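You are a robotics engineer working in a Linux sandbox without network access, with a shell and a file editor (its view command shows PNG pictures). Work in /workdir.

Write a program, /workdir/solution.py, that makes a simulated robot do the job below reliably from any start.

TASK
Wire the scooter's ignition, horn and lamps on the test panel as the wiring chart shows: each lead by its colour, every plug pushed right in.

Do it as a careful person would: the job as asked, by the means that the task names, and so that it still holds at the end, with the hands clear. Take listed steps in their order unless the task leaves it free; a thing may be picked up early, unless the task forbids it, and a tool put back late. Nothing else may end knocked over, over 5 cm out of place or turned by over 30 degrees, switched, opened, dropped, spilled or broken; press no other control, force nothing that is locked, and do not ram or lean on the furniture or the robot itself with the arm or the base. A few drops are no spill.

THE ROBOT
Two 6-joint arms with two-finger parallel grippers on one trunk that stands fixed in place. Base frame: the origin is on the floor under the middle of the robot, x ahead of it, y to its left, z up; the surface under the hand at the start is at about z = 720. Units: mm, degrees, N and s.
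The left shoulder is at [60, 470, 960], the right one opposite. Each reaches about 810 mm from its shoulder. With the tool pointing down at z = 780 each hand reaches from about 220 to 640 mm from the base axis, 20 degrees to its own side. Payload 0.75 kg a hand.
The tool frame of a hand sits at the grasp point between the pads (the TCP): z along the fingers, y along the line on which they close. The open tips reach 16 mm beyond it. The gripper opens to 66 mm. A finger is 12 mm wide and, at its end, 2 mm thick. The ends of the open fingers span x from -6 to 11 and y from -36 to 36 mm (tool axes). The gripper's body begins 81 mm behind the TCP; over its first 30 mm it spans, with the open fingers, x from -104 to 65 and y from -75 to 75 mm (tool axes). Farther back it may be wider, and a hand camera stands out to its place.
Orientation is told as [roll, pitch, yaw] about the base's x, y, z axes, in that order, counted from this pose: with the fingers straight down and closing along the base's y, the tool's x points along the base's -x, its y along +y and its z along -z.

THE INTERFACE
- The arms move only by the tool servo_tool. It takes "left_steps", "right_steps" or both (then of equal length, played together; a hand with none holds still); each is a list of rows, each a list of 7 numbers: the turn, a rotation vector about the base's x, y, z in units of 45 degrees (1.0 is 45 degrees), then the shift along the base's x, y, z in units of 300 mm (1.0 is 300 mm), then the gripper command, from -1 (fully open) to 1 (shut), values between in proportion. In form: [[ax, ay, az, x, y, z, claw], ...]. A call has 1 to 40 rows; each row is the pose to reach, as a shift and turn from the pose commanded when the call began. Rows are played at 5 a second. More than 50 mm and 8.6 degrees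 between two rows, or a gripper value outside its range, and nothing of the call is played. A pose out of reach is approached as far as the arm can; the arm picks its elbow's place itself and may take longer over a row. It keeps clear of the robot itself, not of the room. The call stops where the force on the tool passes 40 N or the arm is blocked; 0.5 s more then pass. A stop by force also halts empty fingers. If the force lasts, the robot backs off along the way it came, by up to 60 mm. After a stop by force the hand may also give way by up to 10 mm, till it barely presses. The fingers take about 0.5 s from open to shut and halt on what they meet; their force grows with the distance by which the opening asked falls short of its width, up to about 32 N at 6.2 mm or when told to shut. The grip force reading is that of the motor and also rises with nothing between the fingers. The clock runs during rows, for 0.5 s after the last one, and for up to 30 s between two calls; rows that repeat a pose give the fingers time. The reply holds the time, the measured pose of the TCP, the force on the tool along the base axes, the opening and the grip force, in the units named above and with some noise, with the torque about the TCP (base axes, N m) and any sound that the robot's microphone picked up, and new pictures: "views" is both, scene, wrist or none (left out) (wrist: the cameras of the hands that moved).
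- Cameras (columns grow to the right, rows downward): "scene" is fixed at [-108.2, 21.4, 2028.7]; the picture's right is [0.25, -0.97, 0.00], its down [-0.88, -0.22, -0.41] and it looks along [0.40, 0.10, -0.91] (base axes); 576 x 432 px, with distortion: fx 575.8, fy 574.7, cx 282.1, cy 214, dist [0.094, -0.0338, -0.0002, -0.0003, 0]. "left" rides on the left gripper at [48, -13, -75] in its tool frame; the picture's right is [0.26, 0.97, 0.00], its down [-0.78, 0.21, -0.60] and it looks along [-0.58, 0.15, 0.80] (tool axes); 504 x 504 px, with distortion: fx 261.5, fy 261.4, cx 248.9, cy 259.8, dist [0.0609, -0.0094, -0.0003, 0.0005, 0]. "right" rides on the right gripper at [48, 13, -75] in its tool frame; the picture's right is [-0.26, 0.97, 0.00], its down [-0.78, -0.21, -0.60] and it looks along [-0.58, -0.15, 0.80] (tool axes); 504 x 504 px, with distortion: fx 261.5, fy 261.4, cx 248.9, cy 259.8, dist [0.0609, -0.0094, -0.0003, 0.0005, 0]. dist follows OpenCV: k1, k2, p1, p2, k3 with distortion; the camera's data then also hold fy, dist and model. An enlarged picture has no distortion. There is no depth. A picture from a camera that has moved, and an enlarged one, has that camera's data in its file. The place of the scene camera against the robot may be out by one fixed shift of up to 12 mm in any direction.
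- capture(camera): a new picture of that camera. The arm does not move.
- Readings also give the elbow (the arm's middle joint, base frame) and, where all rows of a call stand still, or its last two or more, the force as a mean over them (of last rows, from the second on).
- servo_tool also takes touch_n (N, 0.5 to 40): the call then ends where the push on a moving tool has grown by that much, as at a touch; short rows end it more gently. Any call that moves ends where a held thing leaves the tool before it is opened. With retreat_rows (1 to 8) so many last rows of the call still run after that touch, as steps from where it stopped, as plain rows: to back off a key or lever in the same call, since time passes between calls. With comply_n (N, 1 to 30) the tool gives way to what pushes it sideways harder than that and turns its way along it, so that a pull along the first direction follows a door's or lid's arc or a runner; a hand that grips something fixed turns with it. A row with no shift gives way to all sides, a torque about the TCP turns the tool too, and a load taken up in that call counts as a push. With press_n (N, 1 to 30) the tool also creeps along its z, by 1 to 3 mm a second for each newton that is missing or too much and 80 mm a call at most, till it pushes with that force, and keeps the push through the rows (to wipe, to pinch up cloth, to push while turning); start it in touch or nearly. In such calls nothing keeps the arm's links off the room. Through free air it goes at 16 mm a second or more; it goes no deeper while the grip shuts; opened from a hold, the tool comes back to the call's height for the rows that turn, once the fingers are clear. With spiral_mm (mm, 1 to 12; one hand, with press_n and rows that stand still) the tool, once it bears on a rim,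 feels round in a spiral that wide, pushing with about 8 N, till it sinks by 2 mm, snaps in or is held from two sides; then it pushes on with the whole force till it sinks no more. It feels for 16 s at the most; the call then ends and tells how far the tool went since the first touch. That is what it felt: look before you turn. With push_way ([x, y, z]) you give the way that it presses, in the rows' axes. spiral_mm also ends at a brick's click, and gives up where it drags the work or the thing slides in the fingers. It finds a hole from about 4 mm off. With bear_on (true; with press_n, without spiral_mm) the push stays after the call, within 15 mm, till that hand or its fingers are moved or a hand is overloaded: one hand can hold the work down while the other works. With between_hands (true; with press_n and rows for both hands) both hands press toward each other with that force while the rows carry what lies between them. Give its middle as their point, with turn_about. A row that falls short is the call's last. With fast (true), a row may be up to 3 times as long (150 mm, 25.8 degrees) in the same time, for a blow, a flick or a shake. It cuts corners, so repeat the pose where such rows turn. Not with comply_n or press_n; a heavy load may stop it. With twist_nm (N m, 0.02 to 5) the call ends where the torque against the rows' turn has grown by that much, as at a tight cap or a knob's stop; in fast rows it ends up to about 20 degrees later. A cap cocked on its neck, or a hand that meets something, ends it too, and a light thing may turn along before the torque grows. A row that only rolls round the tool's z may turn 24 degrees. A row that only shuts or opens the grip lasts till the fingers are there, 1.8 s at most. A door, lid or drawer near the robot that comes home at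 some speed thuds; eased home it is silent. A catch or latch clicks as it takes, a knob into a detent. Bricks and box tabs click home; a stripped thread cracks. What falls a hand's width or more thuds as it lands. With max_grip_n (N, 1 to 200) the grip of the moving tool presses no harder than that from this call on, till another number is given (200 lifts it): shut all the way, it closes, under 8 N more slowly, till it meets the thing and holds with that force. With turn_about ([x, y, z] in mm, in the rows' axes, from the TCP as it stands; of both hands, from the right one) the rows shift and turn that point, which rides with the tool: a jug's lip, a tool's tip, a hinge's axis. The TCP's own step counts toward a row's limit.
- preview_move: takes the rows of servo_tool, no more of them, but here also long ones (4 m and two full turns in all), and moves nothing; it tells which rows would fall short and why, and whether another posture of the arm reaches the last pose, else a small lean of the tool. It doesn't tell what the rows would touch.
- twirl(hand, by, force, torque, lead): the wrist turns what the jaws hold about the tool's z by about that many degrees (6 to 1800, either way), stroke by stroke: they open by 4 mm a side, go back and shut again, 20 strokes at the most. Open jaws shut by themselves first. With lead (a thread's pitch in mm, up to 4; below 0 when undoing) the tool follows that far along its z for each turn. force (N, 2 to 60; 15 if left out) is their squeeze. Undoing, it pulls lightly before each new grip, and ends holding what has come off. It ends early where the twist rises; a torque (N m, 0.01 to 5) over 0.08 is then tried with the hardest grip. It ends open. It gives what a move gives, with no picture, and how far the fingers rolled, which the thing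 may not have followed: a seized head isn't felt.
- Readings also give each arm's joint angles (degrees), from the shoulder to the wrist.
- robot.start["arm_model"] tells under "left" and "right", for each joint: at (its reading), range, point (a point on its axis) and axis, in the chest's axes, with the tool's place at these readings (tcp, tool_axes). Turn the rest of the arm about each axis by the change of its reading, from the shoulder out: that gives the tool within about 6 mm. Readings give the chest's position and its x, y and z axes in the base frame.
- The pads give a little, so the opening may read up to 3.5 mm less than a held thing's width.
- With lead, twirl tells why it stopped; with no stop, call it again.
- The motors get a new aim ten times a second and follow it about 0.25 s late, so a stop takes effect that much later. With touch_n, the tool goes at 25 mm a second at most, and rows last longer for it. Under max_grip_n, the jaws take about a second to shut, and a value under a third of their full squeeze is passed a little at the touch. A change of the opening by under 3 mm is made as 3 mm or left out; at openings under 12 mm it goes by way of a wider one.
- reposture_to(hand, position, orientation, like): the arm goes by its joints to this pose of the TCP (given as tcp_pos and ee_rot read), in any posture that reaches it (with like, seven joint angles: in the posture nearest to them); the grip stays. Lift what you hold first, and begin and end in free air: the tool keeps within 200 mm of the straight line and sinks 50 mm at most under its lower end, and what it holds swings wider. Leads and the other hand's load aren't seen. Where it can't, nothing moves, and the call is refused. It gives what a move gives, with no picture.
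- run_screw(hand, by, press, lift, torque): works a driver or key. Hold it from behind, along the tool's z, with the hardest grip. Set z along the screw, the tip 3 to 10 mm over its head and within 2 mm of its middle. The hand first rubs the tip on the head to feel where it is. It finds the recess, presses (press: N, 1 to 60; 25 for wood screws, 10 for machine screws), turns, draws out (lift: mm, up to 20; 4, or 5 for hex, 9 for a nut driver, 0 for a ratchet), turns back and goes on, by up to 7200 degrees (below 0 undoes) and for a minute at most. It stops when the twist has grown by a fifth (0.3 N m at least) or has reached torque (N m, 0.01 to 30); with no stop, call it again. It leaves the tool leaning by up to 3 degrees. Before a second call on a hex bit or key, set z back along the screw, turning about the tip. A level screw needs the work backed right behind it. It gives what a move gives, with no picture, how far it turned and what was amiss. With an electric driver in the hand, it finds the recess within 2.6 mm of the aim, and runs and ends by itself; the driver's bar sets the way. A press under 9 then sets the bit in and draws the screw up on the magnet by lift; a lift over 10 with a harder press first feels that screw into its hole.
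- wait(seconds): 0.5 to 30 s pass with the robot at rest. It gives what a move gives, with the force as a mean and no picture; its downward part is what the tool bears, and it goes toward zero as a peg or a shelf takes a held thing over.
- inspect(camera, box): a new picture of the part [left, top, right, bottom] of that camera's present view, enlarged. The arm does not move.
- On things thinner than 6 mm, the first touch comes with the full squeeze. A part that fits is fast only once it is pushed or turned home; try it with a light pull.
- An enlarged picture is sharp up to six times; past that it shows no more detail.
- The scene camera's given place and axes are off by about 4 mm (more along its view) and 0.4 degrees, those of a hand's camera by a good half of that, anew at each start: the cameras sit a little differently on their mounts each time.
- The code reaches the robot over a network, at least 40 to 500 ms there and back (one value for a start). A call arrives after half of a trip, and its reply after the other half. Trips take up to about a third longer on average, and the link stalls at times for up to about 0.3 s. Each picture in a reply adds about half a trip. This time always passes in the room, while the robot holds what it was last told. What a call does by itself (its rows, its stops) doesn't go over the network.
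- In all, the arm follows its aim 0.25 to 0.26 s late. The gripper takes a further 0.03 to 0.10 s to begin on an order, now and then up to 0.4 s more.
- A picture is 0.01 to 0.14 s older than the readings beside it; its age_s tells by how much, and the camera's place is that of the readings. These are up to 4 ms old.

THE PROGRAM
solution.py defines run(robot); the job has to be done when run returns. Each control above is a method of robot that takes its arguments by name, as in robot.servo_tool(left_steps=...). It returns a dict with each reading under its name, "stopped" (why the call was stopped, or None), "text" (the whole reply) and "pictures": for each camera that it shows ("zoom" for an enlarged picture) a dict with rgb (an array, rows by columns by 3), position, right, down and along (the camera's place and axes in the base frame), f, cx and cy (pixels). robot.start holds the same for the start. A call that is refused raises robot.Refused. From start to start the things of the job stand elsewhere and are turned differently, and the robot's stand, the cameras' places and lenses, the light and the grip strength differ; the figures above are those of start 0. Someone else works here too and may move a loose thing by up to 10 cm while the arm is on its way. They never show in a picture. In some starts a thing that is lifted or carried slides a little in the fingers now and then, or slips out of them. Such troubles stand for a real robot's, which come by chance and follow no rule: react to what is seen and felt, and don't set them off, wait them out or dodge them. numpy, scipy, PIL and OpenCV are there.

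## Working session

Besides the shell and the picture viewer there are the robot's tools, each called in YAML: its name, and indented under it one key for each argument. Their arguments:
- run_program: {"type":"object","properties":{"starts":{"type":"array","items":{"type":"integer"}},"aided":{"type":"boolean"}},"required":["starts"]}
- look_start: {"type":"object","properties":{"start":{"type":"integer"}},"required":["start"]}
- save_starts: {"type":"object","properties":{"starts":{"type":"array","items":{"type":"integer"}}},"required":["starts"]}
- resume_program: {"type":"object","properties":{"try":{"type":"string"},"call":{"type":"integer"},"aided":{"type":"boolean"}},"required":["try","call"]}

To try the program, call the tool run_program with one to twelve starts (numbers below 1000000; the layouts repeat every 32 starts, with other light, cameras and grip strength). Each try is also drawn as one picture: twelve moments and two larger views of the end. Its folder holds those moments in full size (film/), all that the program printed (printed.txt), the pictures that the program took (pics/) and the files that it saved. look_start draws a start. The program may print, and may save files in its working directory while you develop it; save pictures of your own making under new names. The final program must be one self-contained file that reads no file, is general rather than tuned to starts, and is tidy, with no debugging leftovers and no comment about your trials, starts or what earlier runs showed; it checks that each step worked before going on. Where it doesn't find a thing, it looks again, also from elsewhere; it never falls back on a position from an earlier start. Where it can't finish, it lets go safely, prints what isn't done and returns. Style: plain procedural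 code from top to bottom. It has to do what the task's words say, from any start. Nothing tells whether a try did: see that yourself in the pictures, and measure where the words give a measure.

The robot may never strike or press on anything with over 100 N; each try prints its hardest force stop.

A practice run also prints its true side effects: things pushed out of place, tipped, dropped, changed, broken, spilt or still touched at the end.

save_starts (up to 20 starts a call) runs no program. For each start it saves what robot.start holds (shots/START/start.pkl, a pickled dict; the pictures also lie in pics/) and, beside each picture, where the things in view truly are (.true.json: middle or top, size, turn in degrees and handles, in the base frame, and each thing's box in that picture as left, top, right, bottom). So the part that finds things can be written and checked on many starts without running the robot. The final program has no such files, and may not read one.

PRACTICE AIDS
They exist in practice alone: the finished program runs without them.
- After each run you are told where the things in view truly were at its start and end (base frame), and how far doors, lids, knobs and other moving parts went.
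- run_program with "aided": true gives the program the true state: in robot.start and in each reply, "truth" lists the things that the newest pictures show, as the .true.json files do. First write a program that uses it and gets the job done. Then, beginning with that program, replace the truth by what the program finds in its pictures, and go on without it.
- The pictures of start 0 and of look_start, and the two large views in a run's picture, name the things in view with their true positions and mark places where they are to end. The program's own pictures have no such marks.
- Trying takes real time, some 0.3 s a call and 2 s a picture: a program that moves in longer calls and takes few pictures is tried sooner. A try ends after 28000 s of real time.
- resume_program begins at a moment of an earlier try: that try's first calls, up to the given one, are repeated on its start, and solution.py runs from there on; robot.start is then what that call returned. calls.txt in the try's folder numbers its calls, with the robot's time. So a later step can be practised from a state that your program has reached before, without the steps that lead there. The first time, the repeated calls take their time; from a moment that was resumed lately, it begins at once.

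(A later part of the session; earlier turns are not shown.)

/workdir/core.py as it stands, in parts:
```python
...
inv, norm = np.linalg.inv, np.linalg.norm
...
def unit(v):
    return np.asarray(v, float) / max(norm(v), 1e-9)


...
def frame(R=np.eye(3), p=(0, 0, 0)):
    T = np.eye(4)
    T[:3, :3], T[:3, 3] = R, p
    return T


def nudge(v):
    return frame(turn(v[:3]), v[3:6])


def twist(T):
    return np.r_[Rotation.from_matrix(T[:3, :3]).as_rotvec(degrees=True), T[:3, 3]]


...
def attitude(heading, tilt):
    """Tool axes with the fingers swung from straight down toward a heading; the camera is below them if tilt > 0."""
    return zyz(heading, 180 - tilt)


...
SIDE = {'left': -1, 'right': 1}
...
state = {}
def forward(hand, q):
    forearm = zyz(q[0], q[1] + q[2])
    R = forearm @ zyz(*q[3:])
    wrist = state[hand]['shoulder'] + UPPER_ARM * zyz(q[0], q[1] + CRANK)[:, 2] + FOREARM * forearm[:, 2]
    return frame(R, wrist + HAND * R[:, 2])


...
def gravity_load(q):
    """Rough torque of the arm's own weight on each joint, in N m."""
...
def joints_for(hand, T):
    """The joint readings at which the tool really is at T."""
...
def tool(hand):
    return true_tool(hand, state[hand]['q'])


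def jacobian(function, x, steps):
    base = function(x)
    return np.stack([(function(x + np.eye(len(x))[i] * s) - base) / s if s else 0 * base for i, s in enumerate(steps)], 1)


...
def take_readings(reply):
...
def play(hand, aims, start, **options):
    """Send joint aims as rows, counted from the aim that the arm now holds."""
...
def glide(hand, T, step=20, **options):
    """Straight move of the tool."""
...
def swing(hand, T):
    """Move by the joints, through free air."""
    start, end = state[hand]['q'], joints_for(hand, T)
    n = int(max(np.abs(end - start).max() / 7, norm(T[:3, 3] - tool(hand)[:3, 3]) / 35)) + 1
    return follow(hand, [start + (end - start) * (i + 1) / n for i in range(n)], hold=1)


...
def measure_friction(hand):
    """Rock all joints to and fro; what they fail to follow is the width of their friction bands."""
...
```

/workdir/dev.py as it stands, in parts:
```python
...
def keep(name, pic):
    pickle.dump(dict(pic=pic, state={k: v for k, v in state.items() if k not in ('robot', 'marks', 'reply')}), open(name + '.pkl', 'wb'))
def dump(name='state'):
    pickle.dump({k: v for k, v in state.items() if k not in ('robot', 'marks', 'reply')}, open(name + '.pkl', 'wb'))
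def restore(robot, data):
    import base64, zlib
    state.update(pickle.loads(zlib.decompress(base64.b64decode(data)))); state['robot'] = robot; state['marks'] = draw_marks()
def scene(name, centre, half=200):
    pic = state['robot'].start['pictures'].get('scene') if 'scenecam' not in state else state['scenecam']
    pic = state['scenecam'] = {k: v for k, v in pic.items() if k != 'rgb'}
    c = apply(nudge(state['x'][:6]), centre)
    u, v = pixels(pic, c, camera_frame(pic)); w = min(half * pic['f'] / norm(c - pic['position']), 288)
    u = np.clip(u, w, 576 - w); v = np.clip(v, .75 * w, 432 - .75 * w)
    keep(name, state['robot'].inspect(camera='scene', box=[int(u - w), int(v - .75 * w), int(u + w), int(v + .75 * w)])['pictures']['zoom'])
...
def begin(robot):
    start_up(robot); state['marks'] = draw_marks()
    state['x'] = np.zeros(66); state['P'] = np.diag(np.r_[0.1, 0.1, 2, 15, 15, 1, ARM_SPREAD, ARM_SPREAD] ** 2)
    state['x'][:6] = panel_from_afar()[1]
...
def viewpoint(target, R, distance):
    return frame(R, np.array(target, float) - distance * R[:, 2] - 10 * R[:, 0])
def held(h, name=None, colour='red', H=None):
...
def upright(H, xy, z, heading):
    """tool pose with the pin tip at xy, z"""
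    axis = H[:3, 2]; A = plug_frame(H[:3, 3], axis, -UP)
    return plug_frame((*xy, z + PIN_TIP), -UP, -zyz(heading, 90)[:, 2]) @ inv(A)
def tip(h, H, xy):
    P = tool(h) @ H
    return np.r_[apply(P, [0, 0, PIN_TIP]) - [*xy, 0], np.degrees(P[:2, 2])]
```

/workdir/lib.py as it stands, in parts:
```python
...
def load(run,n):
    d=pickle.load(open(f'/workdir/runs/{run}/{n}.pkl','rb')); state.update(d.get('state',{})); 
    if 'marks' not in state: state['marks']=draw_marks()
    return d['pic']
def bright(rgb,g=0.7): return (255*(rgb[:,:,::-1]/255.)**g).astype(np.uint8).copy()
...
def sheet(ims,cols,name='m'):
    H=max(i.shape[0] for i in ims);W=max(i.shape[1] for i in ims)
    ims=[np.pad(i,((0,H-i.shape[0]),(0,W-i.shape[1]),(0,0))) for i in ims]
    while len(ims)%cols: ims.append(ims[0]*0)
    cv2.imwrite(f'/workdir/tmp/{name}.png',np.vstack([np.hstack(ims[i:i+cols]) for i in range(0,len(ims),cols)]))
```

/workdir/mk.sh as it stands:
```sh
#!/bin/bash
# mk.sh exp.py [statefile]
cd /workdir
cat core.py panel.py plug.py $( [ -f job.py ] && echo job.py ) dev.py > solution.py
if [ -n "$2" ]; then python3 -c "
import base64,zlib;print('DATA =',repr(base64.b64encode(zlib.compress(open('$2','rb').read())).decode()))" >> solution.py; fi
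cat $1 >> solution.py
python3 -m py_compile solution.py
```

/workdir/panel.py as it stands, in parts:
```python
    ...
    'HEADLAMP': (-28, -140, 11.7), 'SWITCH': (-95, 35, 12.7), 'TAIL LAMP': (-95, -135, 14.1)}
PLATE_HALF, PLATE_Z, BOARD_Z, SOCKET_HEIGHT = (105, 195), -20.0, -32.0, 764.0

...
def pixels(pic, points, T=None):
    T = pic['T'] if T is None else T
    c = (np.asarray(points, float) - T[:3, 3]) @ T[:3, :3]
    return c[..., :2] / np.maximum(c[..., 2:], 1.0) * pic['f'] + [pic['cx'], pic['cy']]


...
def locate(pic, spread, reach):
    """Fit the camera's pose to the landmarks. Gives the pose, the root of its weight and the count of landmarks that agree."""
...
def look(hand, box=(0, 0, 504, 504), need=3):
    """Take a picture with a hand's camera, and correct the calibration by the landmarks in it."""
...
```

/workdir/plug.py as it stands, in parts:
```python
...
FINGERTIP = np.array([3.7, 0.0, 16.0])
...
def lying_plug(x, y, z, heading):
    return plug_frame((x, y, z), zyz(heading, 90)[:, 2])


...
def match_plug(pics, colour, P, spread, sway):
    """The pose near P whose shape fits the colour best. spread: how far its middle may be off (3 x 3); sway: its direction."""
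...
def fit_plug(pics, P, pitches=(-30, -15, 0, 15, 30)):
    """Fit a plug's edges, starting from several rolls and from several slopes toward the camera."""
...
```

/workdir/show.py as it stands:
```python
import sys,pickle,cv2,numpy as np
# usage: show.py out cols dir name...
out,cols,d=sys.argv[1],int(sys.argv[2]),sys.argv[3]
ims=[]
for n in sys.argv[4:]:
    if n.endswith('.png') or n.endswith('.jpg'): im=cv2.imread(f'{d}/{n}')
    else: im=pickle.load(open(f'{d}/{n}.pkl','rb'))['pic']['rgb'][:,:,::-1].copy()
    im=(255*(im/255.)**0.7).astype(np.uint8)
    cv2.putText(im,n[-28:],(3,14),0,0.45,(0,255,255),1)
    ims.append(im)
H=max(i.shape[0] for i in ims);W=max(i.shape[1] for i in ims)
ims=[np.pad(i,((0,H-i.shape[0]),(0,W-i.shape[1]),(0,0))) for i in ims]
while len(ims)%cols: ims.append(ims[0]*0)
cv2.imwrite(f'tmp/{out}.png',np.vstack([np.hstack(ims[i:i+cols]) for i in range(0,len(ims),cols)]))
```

```bash
cd /workdir; head -14 runs/011*/printed.txt | cut -c1-220; python3 show.py m 4 runs/011_start7 c1 c2 c3 c4 c5 hover up over h2 over2 over3 s2
```

```text
band [0.12 0.48 0.26 0.17 0.09 0.15] [ 0.    4.31  4.08 -0.08  0.1   0.  ]
marks 24
seen tcp [ -4.1   89.35 181.44] q [-34.   18.9  84.9   0.   76.1 -33.9] miss [-1.03  0.76  2.5  -4.1  -0.65 -8.56] F [-3.8  2.2 -1.1] gap 65.9 t 10.5 
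marks 29
seen tcp [-53.94  11.01  87.31] q [-57.2  26.5  97.   32.6  56.7 -97.6] miss [ 0.61 -0.69  0.31  2.31  3.26  1.51] F [-0.7 -0.8  2.1] gap 65.9 t 14.2 
marks 25
seen tcp [-71.54  17.99  55.33] q [ -67.7   33.8  104.6   61.8   61.8 -130.4] miss [-0.52 -0.19 -0.42  1.24 -2.06  2.67] F [0.8 0.1 2. ] gap 65.9 t 16.7 
marks 31
seen tcp [-27.14  89.97  95.09] q [-35.8  22.4  97.9   0.7  60.8  26.1] miss [ 0.19  1.5   0.75 -2.14 -1.37 -4.91] F [ 1.1 -0.9 -2.2] gap 65.9 t 22.8 
marks 13
seen tcp [-10.91 196.18  71.53] q [ -5.3  20.4 115.4 -42.4  52.8 -62.9] miss [ 1.42  1.89 -0.95 -0.91 -3.64  3.55] F [ 3.8 -0.8 -2.2] gap 65.9 t 29.5 
[  0.04   0.05  -0.36 431.77 130.61 764.64   0.28   0.34  -0.41  -1.53   0.13  -1.55   0.     0.02   0.01   0.02  -0.05   0.     0.    -0.03   0.     0.    -0.01  -0.64  -0.04   0.07  -0.03   1.6
  -2.07   3.82   0.     0.03   0.05   0.07   0.04   0.14]
(0.9232927466806783, array([[ 1.  , -0.  ,  0.  , -0.09],
```

View /workdir/tmp/m.png

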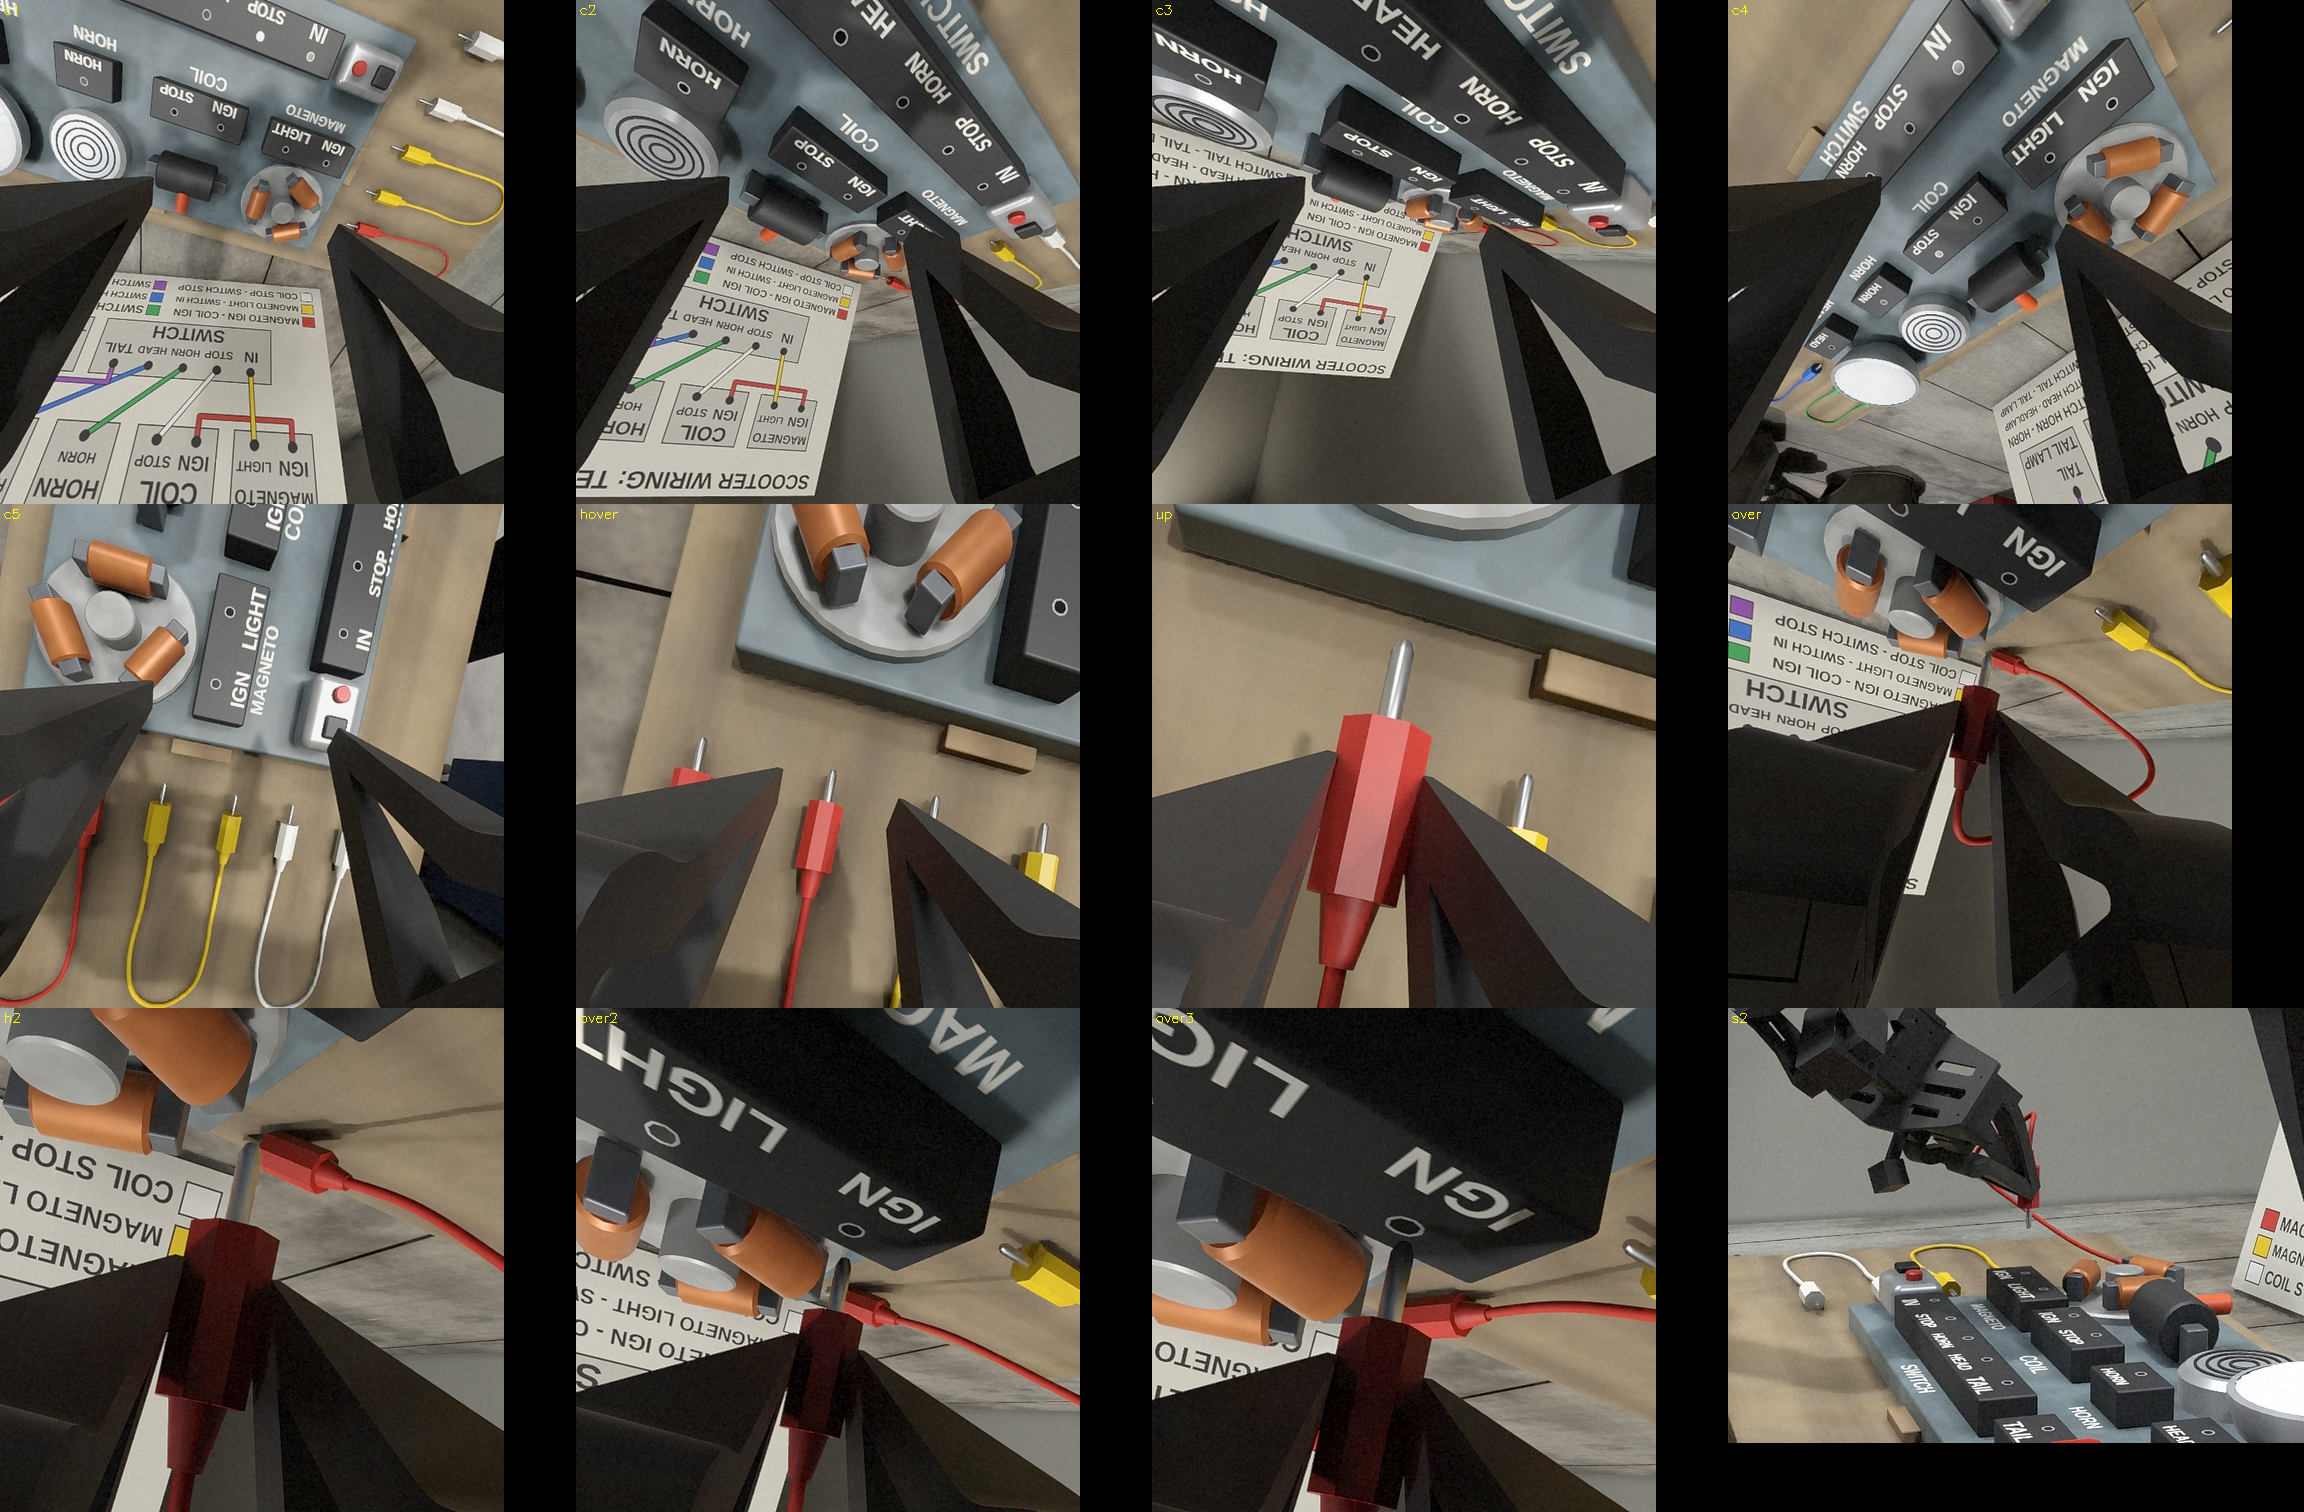

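```bash
cd /workdir; cat > t10.py <<'EOF'
exec(open('/workdir/lib.py').read())
pics={}
for n in ('c1','c2','c5','hover'):
    p=load('011_start7',n)
    if n!='hover':
        T,w,m=locate(p,np.diag([2,2,2,10,10,10.])**2,6); print(n,m,twist(inv(p['T'])@T)); p['T']=T
    pics[n]=p
for col,x in (('yellow',21),('yellow',-27),('white',-69)):
    rays=[]
    for n in ('c1','c2','c5'):
        p=pics[n]; P=lying_plug(x,253,-25.3,-90)
        P,s=match_plug([p],col,P,np.diag([2,2,.1]),0.02)
        Q,q=fit_plug([p],P,(0,)); e=p['T'][:3,3]; d=Q[:3,3]-e
        print(col,x,n,round(s,2),round(q,2),Q[:3,3],Q[:3,2],'dist',norm(d).round(1),'at z=-25.3',e+d*(-25.3-e[2])/d[2], 'scale',((-25.3-e[2])/d[2]).round(3))
        if q>.7: rays.append((e,unit(d),norm(d)))
    if len(rays)>1:
        A=sum(np.eye(3)-np.outer(d,d) for e,d,_ in rays); b=sum((np.eye(3)-np.outer(d,d))@e for e,d,_ in rays); X=np.linalg.solve(A,b); print('  tri',X,[round(norm(X-e)/r,3) for e,d,r in rays])
EOF
python3 t10.py; python3 - <<'EOF'
import json,glob
for s in (0,1,7,12):
  seen=set()
  for f in glob.glob(f'/workdir/shots/{s}/pics/*.true.json'):
    d=json.load(open(f))
    for t in (d if isinstance(d,list) else d.get('things',d)):
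        if 'plug' not in t['name'] and 'lead' not in t['name'] and t['name'] not in seen: seen.add(t['name']); print(s,t)
EOF
```

```text
c1 24 [-0.   -0.   -0.    0.02 -0.01 -0.  ]
c2 29 [-0.   -0.   -0.    0.01 -0.   -0.  ]
c5 13 [ 0.04 -0.02  0.01  0.05  0.09  0.08]
yellow 21 c1 1.0 0.77 [ 21.5  255.21 -33.33] [ 0.01 -1.   -0.03] dist 348.9 at z=-25.3 [ 19.52 250.26 -25.3 ] scale 0.972
yellow 21 c2 0.0 0.3 [ 21.96 257.17 -28.15] [-0.15 -0.97  0.21] dist 358.8 at z=-25.3 [ 19.51 251.99 -25.3 ] scale 0.982
yellow 21 c5 1.0 0.78 [ 20.43 251.46 -25.7 ] [-0.   -1.    0.03] dist 191.3 at z=-25.3 [ 20.39 251.34 -25.3 ] scale 0.998
  tri [ 20.63 252.62 -29.24] [np.float64(0.986), np.float64(1.019)]
yellow -27 c1 1.0 0.82 [-27.22 253.   -30.2 ] [ 0.01 -1.   -0.01] dist 338.4 at z=-25.3 [-27.62 249.98 -25.3 ] scale 0.983
yellow -27 c2 0.98 0.69 [-26.21 256.59 -31.49] [ 0.01 -1.   -0.02] dist 344.3 at z=-25.3 [-29.6  245.61 -25.3 ] scale 0.962
yellow -27 c5 0.99 0.9 [-26.88 251.68 -26.42] [ 0.01 -1.    0.02] dist 193.5 at z=-25.3 [-26.7  251.34 -25.3 ] scale 0.994
  tri [-27.33 252.56 -29.43] [np.float64(0.997), np.float64(1.016)]
white -69 c1 1.0 0.67 [-69.2  253.53 -26.34] [ 0.03 -0.92  0.39] dist 335.2 at z=-25.3 [-69.13 252.88 -25.3 ] scale 0.996
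white -69 c2 0.99 0.64 [-70.26 251.34 -25.99] [-0.06 -0.97  0.22] dist 328.4 at z=-25.3 [-70.46 250.09 -25.3 ] scale 0.996
white -69 c5 0.98 0.58 [-73.65 256.83 -38.57] [ 0.06 -0.98  0.16] dist 218.2 at z=-25.3 [-68.45 252.67 -25.3 ] scale 0.932
```

```bash
cd /workdir; python3 - <<'EOF'
import json,glob
n=0
for f in sorted(glob.glob(f'/workdir/shots/*/pics/*.true.json')):
    d=json.load(open(f))
    for t in (d if isinstance(d,list) else d.get('things',d)):
        if 'plug' not in t['name'] and 'lead' not in t['name']:
            n+=1
            if n<12: print(f[14:],t)
print(n)
EOF
cat > t11.py <<'EOF'
exec(open('/workdir/lib.py').read())
ims=[]
for n in ('c1','c5'):
    p=load('011_start7',n)
    im=cv2.resize(bright(p['rgb']),None,fx=2,fy=2,interpolation=cv2.INTER_CUBIC)
    for z,c in ((-20,(0,0,255)),(-24,(0,255,255)),(-32,(255,0,0)),(-36,(255,255,0))):
        for x in np.linspace(-105,105,15):
            for y in (195,):
                u=pixels(p,[x,y,z]); cv2.circle(im,tuple(((u+.5)*2).astype(int)),1,c,-1)
        for y in np.linspace(-195,195,25):
            for x in (-105,105):
                u=pixels(p,[x,y,z]); cv2.circle(im,tuple(((u+.5)*2).astype(int)),1,c,-1)
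    ims.append(im[:700])
p=load('011_start7','hover')
im=cv2.resize(bright(p['rgb']),None,fx=2,fy=2,interpolation=cv2.INTER_CUBIC)
for z,c in ((-20,(0,0,255)),(-24,(0,255,255)),(-32,(255,0,0)),(-36,(255,255,0))):
    for x in np.linspace(-105,105,15):
        u=pixels(p,[x,195,z]); cv2.circle(im,tuple(((u+.5)*2).astype(int)),2,c,-1)
ims.append(im[:700])
sheet(ims,2)
EOF
python3 t11.py
```

```text
0
```

View /workdir/tmp/m.png

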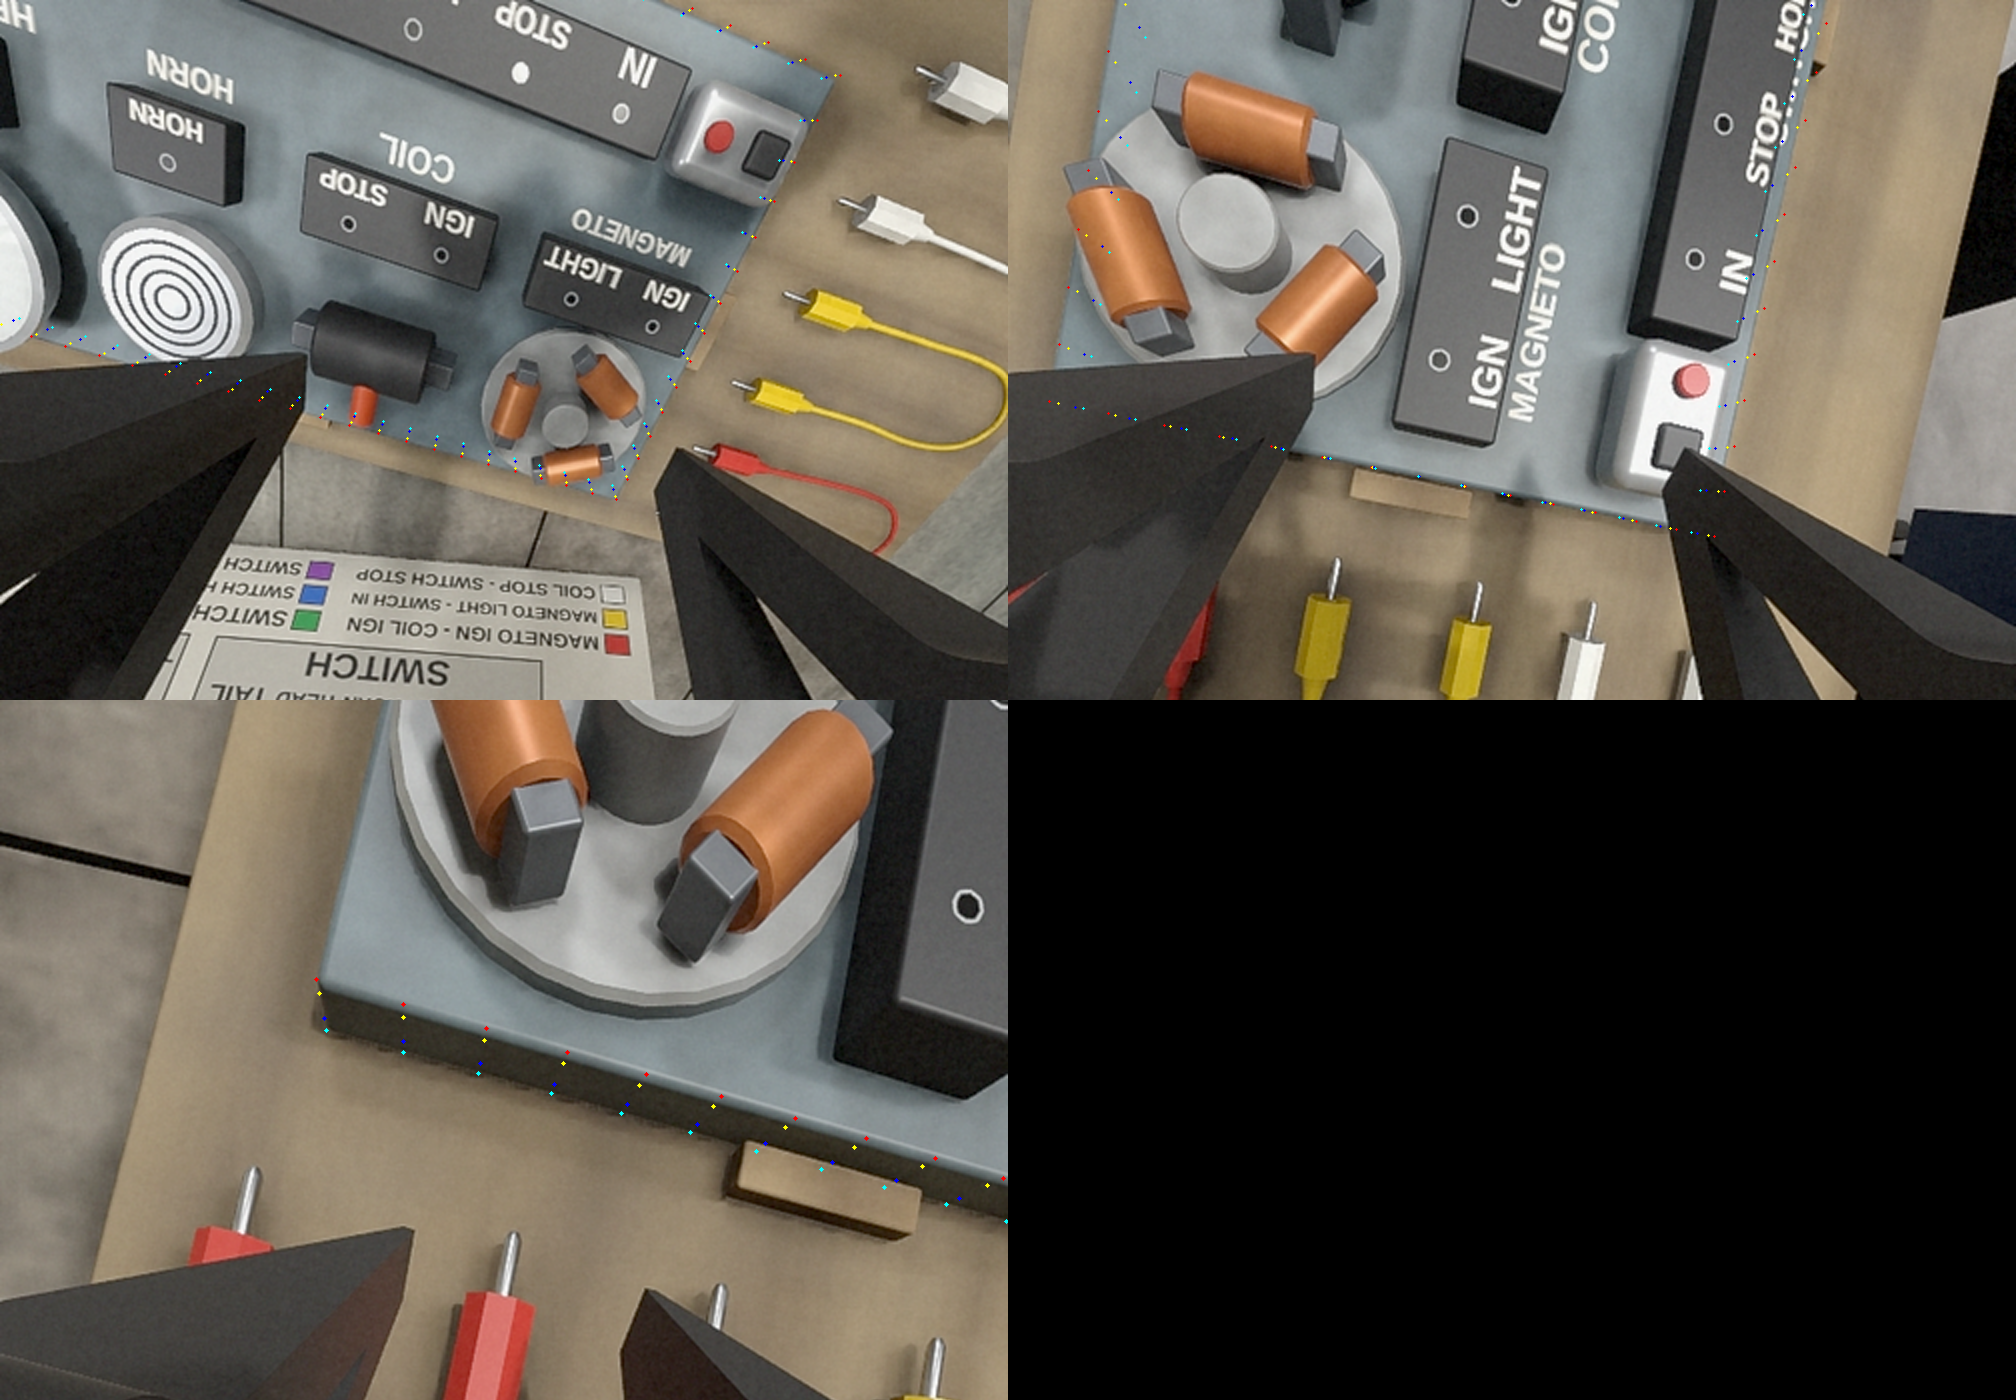

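```bash
cd /workdir; sed -i 's/-20.0, -32.0, 764.0/-20.0, -36.0, 768.0/' panel.py; cat > e8.py <<'EOF'
def run(robot):
    restore(robot, DATA); take_readings(robot.start); h = 'left'; H = state['H']; xy = (1, 162)
    print(tip(h, H, xy))
    arm = state[h]; q0 = arm['q']; cmd = q0 + arm['slack']; T0 = tool(h)
    lead = None
    for z in (-2, -4, -6, -8, -11, -14, -17, -20, -24, -28, -32):
        q = joints_for(h, upright(H, xy, z, 20))
        if lead is None: lead = arm['band'] * np.sign(q - q0)
        play(h, [q + lead], cmd); cmd = q + lead
        r = state['reply']; print(z, tip(h, H, xy), arm['q'] - cmd, arm['force'], r[h + '_ft_torque'], arm['gap'], r['stopped'], [l for l in r['text'].split('\n') if 'sound' in l or 'click' in l])
        if z in (-8, -20, -32): pic = look(h, (160, 100, 360, 300)); keep(f'p{-z}', pic); print('marks', pic['marks'], tip(h, H, xy)); H2 = held(h, H=H); print('   plug', tip(h, H2, xy))
    print(state['reply']['text'])
    scene('s3', (0, 162, 20), 70)
    dump()
EOF
./mk.sh e8.py runs/011_start7/state.pkl; tail -3 runs/011_start7/calls.txt
```

```text
35 54.1 s servo_tool
36 55.2 s servo_tool
37 55.4 s inspect
```

resume_program:
  try: "runs/011_start7"
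  call: 37

```text
start 7: the program ran to its end; ended at 68 s after 18 calls; force stops 0; side effects: el red a is still touched; picture: runs/012_start7/film.png
truly, at the start (base frame, mm): red lead middle [520.0, 468.0, 735.0]; red plug middle [496.0, 385.0, 739.0], turned 0.0 degrees; red plug middle [544.0, 385.0, 739.0], turned 0.0 degrees; yellow lead middle [430.0, 468.0, 735.0]; yellow plug middle [406.0, 385.0, 739.0], turned 0.0 degrees; yellow plug middle [454.0, 385.0, 739.0], turned 0.0 degrees; white lead middle [339.0, 468.0, 735.0]; white plug middle [316.0, 385.0, 739.0], turned 0.0 degrees; white plug middle [364.0, 385.0, 739.0], turned 0.0 degrees; green lead middle [519.0, -200.0, 735.0]; green plug middle [494.0, -116.0, 739.0], turned 0.0 degrees; green plug middle [542.0, -116.0, 739.0], turned 0.0 degrees; blue lead middle [429.0, -200.0, 735.0]; blue plug middle [404.0, -116.0, 739.0], turned 0.0 degrees; blue plug middle [452.0, -116.0, 739.0], turned 0.0 degrees; purple lead middle [338.0, -200.0, 735.0]
truly, at the end (base frame, mm): red lead middle [447.0, 361.0, 779.0]; red plug middle [440.0, 298.0, 788.0], turned -159.0 degrees; red plug middle [538.0, 363.0, 739.0], turned 72.0 degrees; yellow lead middle [430.0, 468.0, 735.0]; yellow plug middle [406.0, 385.0, 739.0], turned 0.0 degrees; yellow plug middle [454.0, 385.0, 739.0], turned 0.0 degrees; white lead middle [339.0, 468.0, 735.0]; white plug middle [316.0, 385.0, 739.0], turned 0.0 degrees; white plug middle [364.0, 385.0, 739.0], turned 0.0 degrees; green lead middle [519.0, -200.0, 735.0]; green plug middle [495.0, -116.0, 739.0], turned 0.0 degrees; green plug middle [543.0, -116.0, 739.0], turned 0.0 degrees; blue lead middle [429.0, -200.0, 735.0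]; blue plug middle [405.0, -116.0, 739.0], turned 0.0 degrees; blue plug middle [453.0, -116.0, 739.0], turned 0.0 degrees; purple lead middle [338.0, -200.0, 735.0]
  -0.62 -2.    0.3  -0.25] [ 0.11 -0.76  0.32 -0.01 -0.03 -0.08] [-1.   1.9  2.1] [-0.1, 0.13, 0.03] 12.6 None []
-6 [ 0.89 -0.67 -2.06  0.44 -0.02] [ 0.01 -1.    0.31 -0.25  0.21  0.38] [-5.6  2.9  7.5] [-0.01, 0.21, 0.03] 12.6 None []
-8 [ 1.49 -0.69 -2.09  0.73  0.07] [-0.03 -1.22  0.39 -0.11  0.44  0.41] [-6.4  3.3  8.8] [0.04, 0.22, 0.02] 12.6 None []
marks 0 [ 1.24 -0.86 -1.87  0.72  0.03]
held 0.9348563752991055 [ 1.44  0.17 13.69] [0.8  0.01 0.6 ] tip [22.63  0.34 29.61]
   plug [ 0.81 -0.83 -1.9  -0.31  0.  ]
-11 [ 2.76 -0.39 -2.08  1.2   0.28] [-0.08 -1.47  0.35 -0.2   0.92  0.64] [-6.9  4.4 15.3] [0.03, 0.14, 0.04] 12.6 None []
-14 [ 4.66  0.39 -2.51  1.51  0.32] [ 0.14 -1.77  0.35 -0.04  1.06  0.82] [-5.6  5.7 17.6] [0.07, 0.14, 0.0] 12.6 None []
-17 [ 6.89  2.27 -5.84  1.65  0.25] [ 0.55 -1.57  0.13  0.05  1.14  0.65] [-3.4  4.7 13.5] [0.12, -0.06, 0.06] 13.0 None []
-20 [ 7.62  2.65 -6.78  1.84  0.32] [ 0.6  -1.85  0.19  0.02  1.28  0.86] [-4.9  6.1 20.8] [0.13, 0.13, 0.04] 12.6 None []
marks 0 [ 7.34  2.18 -6.65  1.91  0.28]
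held 0.8882634802911902 [ 0.74  0.13 12.66] [0.93 0.01 0.38] tip [25.3   0.48 22.61]
   plug [  0.07  -0.17  -4.73 -13.06  -4.5 ]
-24 [ 8.27  2.74 -7.08  2.25  0.39] [ 0.52 -2.35  0.34 -0.1   1.62  1.09] [-11.9   8.1  26.5] [0.14, 0.08, -0.01] 12.6 None []
-28 [ 9.18  2.83 -9.21  2.46  0.41] [ 0.53 -2.54  0.23 -0.43  1.84  1.34] [-12.6  10.   31.3] [0.24, 0.07, 0.04] 13.0 None []
-32 [  9.94   3.06 -11.43   2.7    0.37] [ 0.58 -2.77  0.32 -0.37  1.97  1.32] [-11.4   9.5  31.1] [0.21, 0.0, 0.01] 13.0 None []
marks 0 [  9.68   3.11 -11.99   2.69   0.4 ]
held 0.2985300003747749 [ 1.88  0.22 14.49] [ 0.66 -0.01  0.75] tip [19.49 -0.05 34.28]
   plug [ 14.66   4.76 -12.16  12.59   3.46]
clock: 66.9
left_tcp_pos: [432.0, 287.5, 793.5]
left_ee_rot: [1.2, -55.1, 16.6]
left_ft_force: [-11.4, 9.5, 31.1]
left_ft_torque: [0.21, 0.0, 0.01]
left_finger_gap: 13.0
left_grasp_force: 32.5
left_joint angles: [47.2, 31.2, 0.0, 126.9, -98.0, 48.8, 152.3]
left_elbow: [200.1, 318.8, 1185.9]
right_tcp_pos: [327.8, -379.2, 955.0]
right_ee_rot: [0.8, 0.5, 0.0]
right_ft_force: [0.3, 1.1, -1.2]
right_ft_torque: [-0.02, 0.02, -0.01]
right_finger_gap: 65.9
right_grasp_force: 0.1
right_joint angles: [18.1, -10.3, 0.0, 122.1, 1.0, 68.5, 17.7]
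right_elbow: [65.1, -468.8, 1266.3]
left joints allow a turn about the tool's z of: [330.0, -20.0]
chest position: [-0.7, -0.2, 960.0]
chest axes: [[1.0, 0.0, 0.0007], [0.0, 1.0, 0.0001], [-0.0007, -0.0001, 1.0]]
```

```bash
cd /workdir; head -4 runs/012*/printed.txt | cut -c1-220; python3 show.py m 4 runs/012_start7 p8 p20 p32 s3
```

```text
[-0.52  0.31  2.31 -0.26 -0.24]
-2 [ 0.9  -0.46 -0.32  0.3  -0.25] [ 0.18 -0.72  0.37  0.22 -0.1  -0.2 ] [-2.7  2.4  2.3] [-0.06, 0.1, 0.01] 12.6 None []
-4 [ 0.7  -0.62 -2.    0.3  -0.25] [ 0.11 -0.76  0.32 -0.01 -0.03 -0.08] [-1.   1.9  2.1] [-0.1, 0.13, 0.03] 12.6 None []
-6 [ 0.89 -0.67 -2.06  0.44 -0.02] [ 0.01 -1.    0.31 -0.25  0.21  0.38] [-5.6  2.9  7.5] [-0.01, 0.21, 0.03] 12.6 None []
```

View /workdir/tmp/m.png

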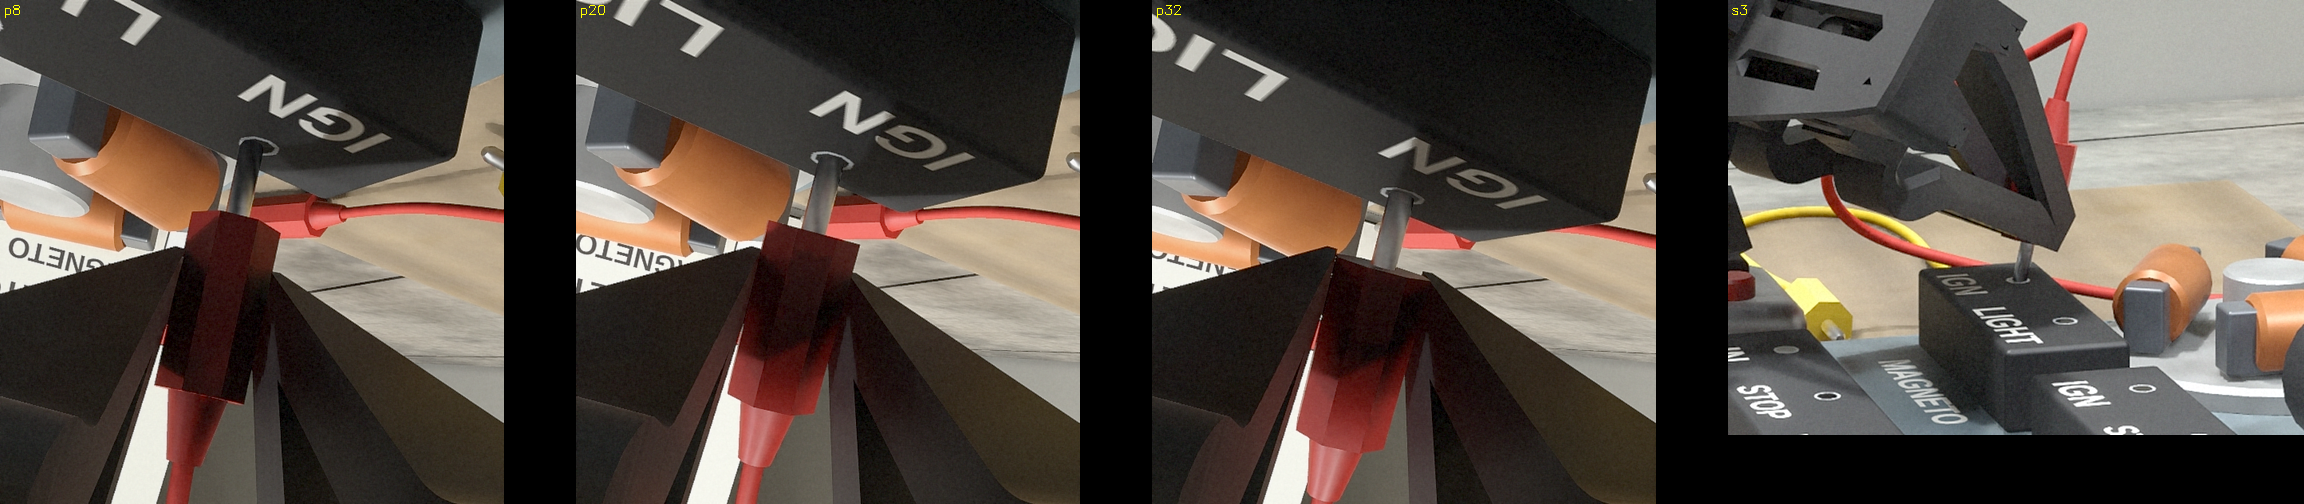

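```bash
cd /workdir; cat > t12.py <<'EOF'
exec(open('/workdir/lib.py').read())
import re
state.update(pickle.load(open('runs/011_start7/state.pkl','rb'))); h='left'; H=state['H']; xy=(1,162)
rows=[]
for l in open('runs/012_start7/printed.txt'):
    m=re.match(r'(-\d+) \[(.*?)\] \[(.*?)\] \[(.*?)\] \[(.*?)\]',l)
    if m:
        z=int(m[1]); d=np.array(m[3].split(),float); F=np.array(m[4].split(),float); M=np.array(m[5].split(','),float)
        q=joints_for(h,upright(H,xy,z,20))+d
        T=forward(h,q)
        J=jacobian(lambda q:np.r_[twist(forward(h,q)@inv(T))[:3],forward(h,q)[:3,3]*180/np.pi/1000],q,[.01]*6)
        tau=J.T@np.r_[M,F]; rows.append(np.r_[d,tau]); print(z,d,tau)
rows=np.array(rows)
for j in range(6):
    A=np.c_[rows[:,6+j],np.ones(len(rows))]; c=np.linalg.lstsq(A,rows[:,j],rcond=None)[0]; print(j,'deg/Nm',c,'kp',57.3/c[0],'res',(A@c-rows[:,j]).std())
EOF
python3 t12.py
```

```text
-2 [ 0.18 -0.72  0.37  0.22 -0.1  -0.2 ] [ 0.39 -0.3   0.99 -0.38  0.35 -0.03]
-4 [ 0.11 -0.76  0.32 -0.01 -0.03 -0.08] [ 0.54 -0.47  0.43 -0.25  0.33 -0.06]
-6 [ 0.01 -1.    0.31 -0.25  0.21  0.38] [ 0.05 -1.81  1.03 -0.4   0.88  0.03]
-8 [-0.03 -1.22  0.39 -0.11  0.44  0.41] [ 0.04 -2.14  1.16 -0.41  1.08  0.07]
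-11 [-0.08 -1.47  0.35 -0.2   0.92  0.64] [ 0.38 -4.51  0.32 -0.18  2.16  0.03]
-14 [ 0.14 -1.77  0.35 -0.04  1.06  0.82] [ 1.06 -5.36 -0.06 -0.04  2.75  0.09]
-17 [ 0.55 -1.57  0.13  0.05  1.14  0.65] [ 1.18 -4.23 -0.22 -0.    2.4   0.04]
-20 [ 0.6  -1.85  0.19  0.02  1.28  0.86] [ 1.41 -6.57 -0.63  0.1   3.37  0.11]
-24 [ 0.52 -2.35  0.34 -0.1   1.62  1.09] [ 0.83 -7.8   0.75 -0.3   4.    0.13]
-28 [ 0.53 -2.54  0.23 -0.43  1.84  1.34] [ 1.47 -9.26  0.71 -0.34  4.97  0.18]
-32 [ 0.58 -2.77  0.32 -0.37  1.97  1.32] [ 1.48 -9.42  0.28 -0.2   5.    0.16]
0 deg/Nm [ 0.43 -0.06] kp 132.56700646554035 res 0.12649806498469476
1 deg/Nm [ 0.21 -0.65] kp 273.1216808916753 res 0.09159215912900744
2 deg/Nm [0.09 0.26] kp 616.673847266122 res 0.059285118462476916
3 deg/Nm [ 0.29 -0.05] kp 198.42497684142057 res 0.17551622676142414
4 deg/Nm [ 0.42 -0.1 ] kp 136.7935202326502 res 0.10853513410215408
5 deg/Nm [6.4  0.22] kp 8.95025053128736 res 0.1428096376829905
```

```bash
cd /workdir; cat > e9.py <<'EOF'
def run(robot):
    begin(robot)
    rng = np.random.default_rng(1)
    swing('right', inv(nudge(state['x'][:6])) @ frame(attitude(0, 0), (330, -380, 950)))
    for h, p, R in (('left', (-145, 100, -36), attitude(-100, 30)), ('right', (-145, -230, -36), attitude(100, 30))):
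        measure_friction(h); print('band', state[h]['band'], gravity_load(state[h]['q']))
        for target, A, d in (((-40, -100 * SIDE[h], 0), attitude(30 * SIDE[h], 15), 160), ((-60, -60 * SIDE[h], 0), attitude(70 * SIDE[h], 30), 110)):
            swing(h, viewpoint(target, A, d)); print(look(h)['marks'])
        state[h]['opening'] = 0
        T = frame(R, np.array(p) - R @ FINGERTIP)
        swing(h, frame(p=(0, 0, 80)) @ T); glide(h, frame(p=(0, 0, 8)) @ T, hold=1)
        cmd = state[h]['q'] + state[h]['slack']; base = joints_for(h, frame(p=(0, 0, -5)) @ T); rows = []
        for i in range(30):
            q = base + rng.normal(size=6) * [.6, .3, .4, .8, .5, 1.5] * (i > 0)
            ok = play(h, [(q + cmd) / 2, q, q, q], cmd); cmd = q
            if not ok: print('stopped'); break
            r = state['reply']; qq = state[h]['q']; T1 = forward(h, qq)
            J = jacobian(lambda q: np.r_[twist(forward(h, q) @ inv(T1))[:3], forward(h, q)[:3, 3] * 180 / np.pi / 1000], qq, [.01] * 6)
            rows.append(np.r_[qq - cmd, J.T @ np.r_[r[h + '_ft_torque'], r[h + '_ft_force']]])
        rows = np.array(rows); print(state[h]['force'], tool(h)[:3, 3])
        for j in range(6):
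            A = np.c_[rows[:, 6 + j], np.ones(len(rows))]; c = np.linalg.lstsq(A, rows[:, j], rcond=None)[0]
            print(h, j, 'deg/Nm', c, 'kp', round(57.3 / c[0]), 'res', (A @ c - rows[:, j]).std().round(3), 'range', rows[:, j].std().round(3))
        play(h, [joints_for(h, frame(p=(0, 0, 150)) @ T)], cmd)
        swing(h, inv(nudge(state['x'][:6])) @ frame(attitude(0, 0), (330, -430 * SIDE[h], 950)))
EOF
./mk.sh e9.py
```

```text
(no output)
```

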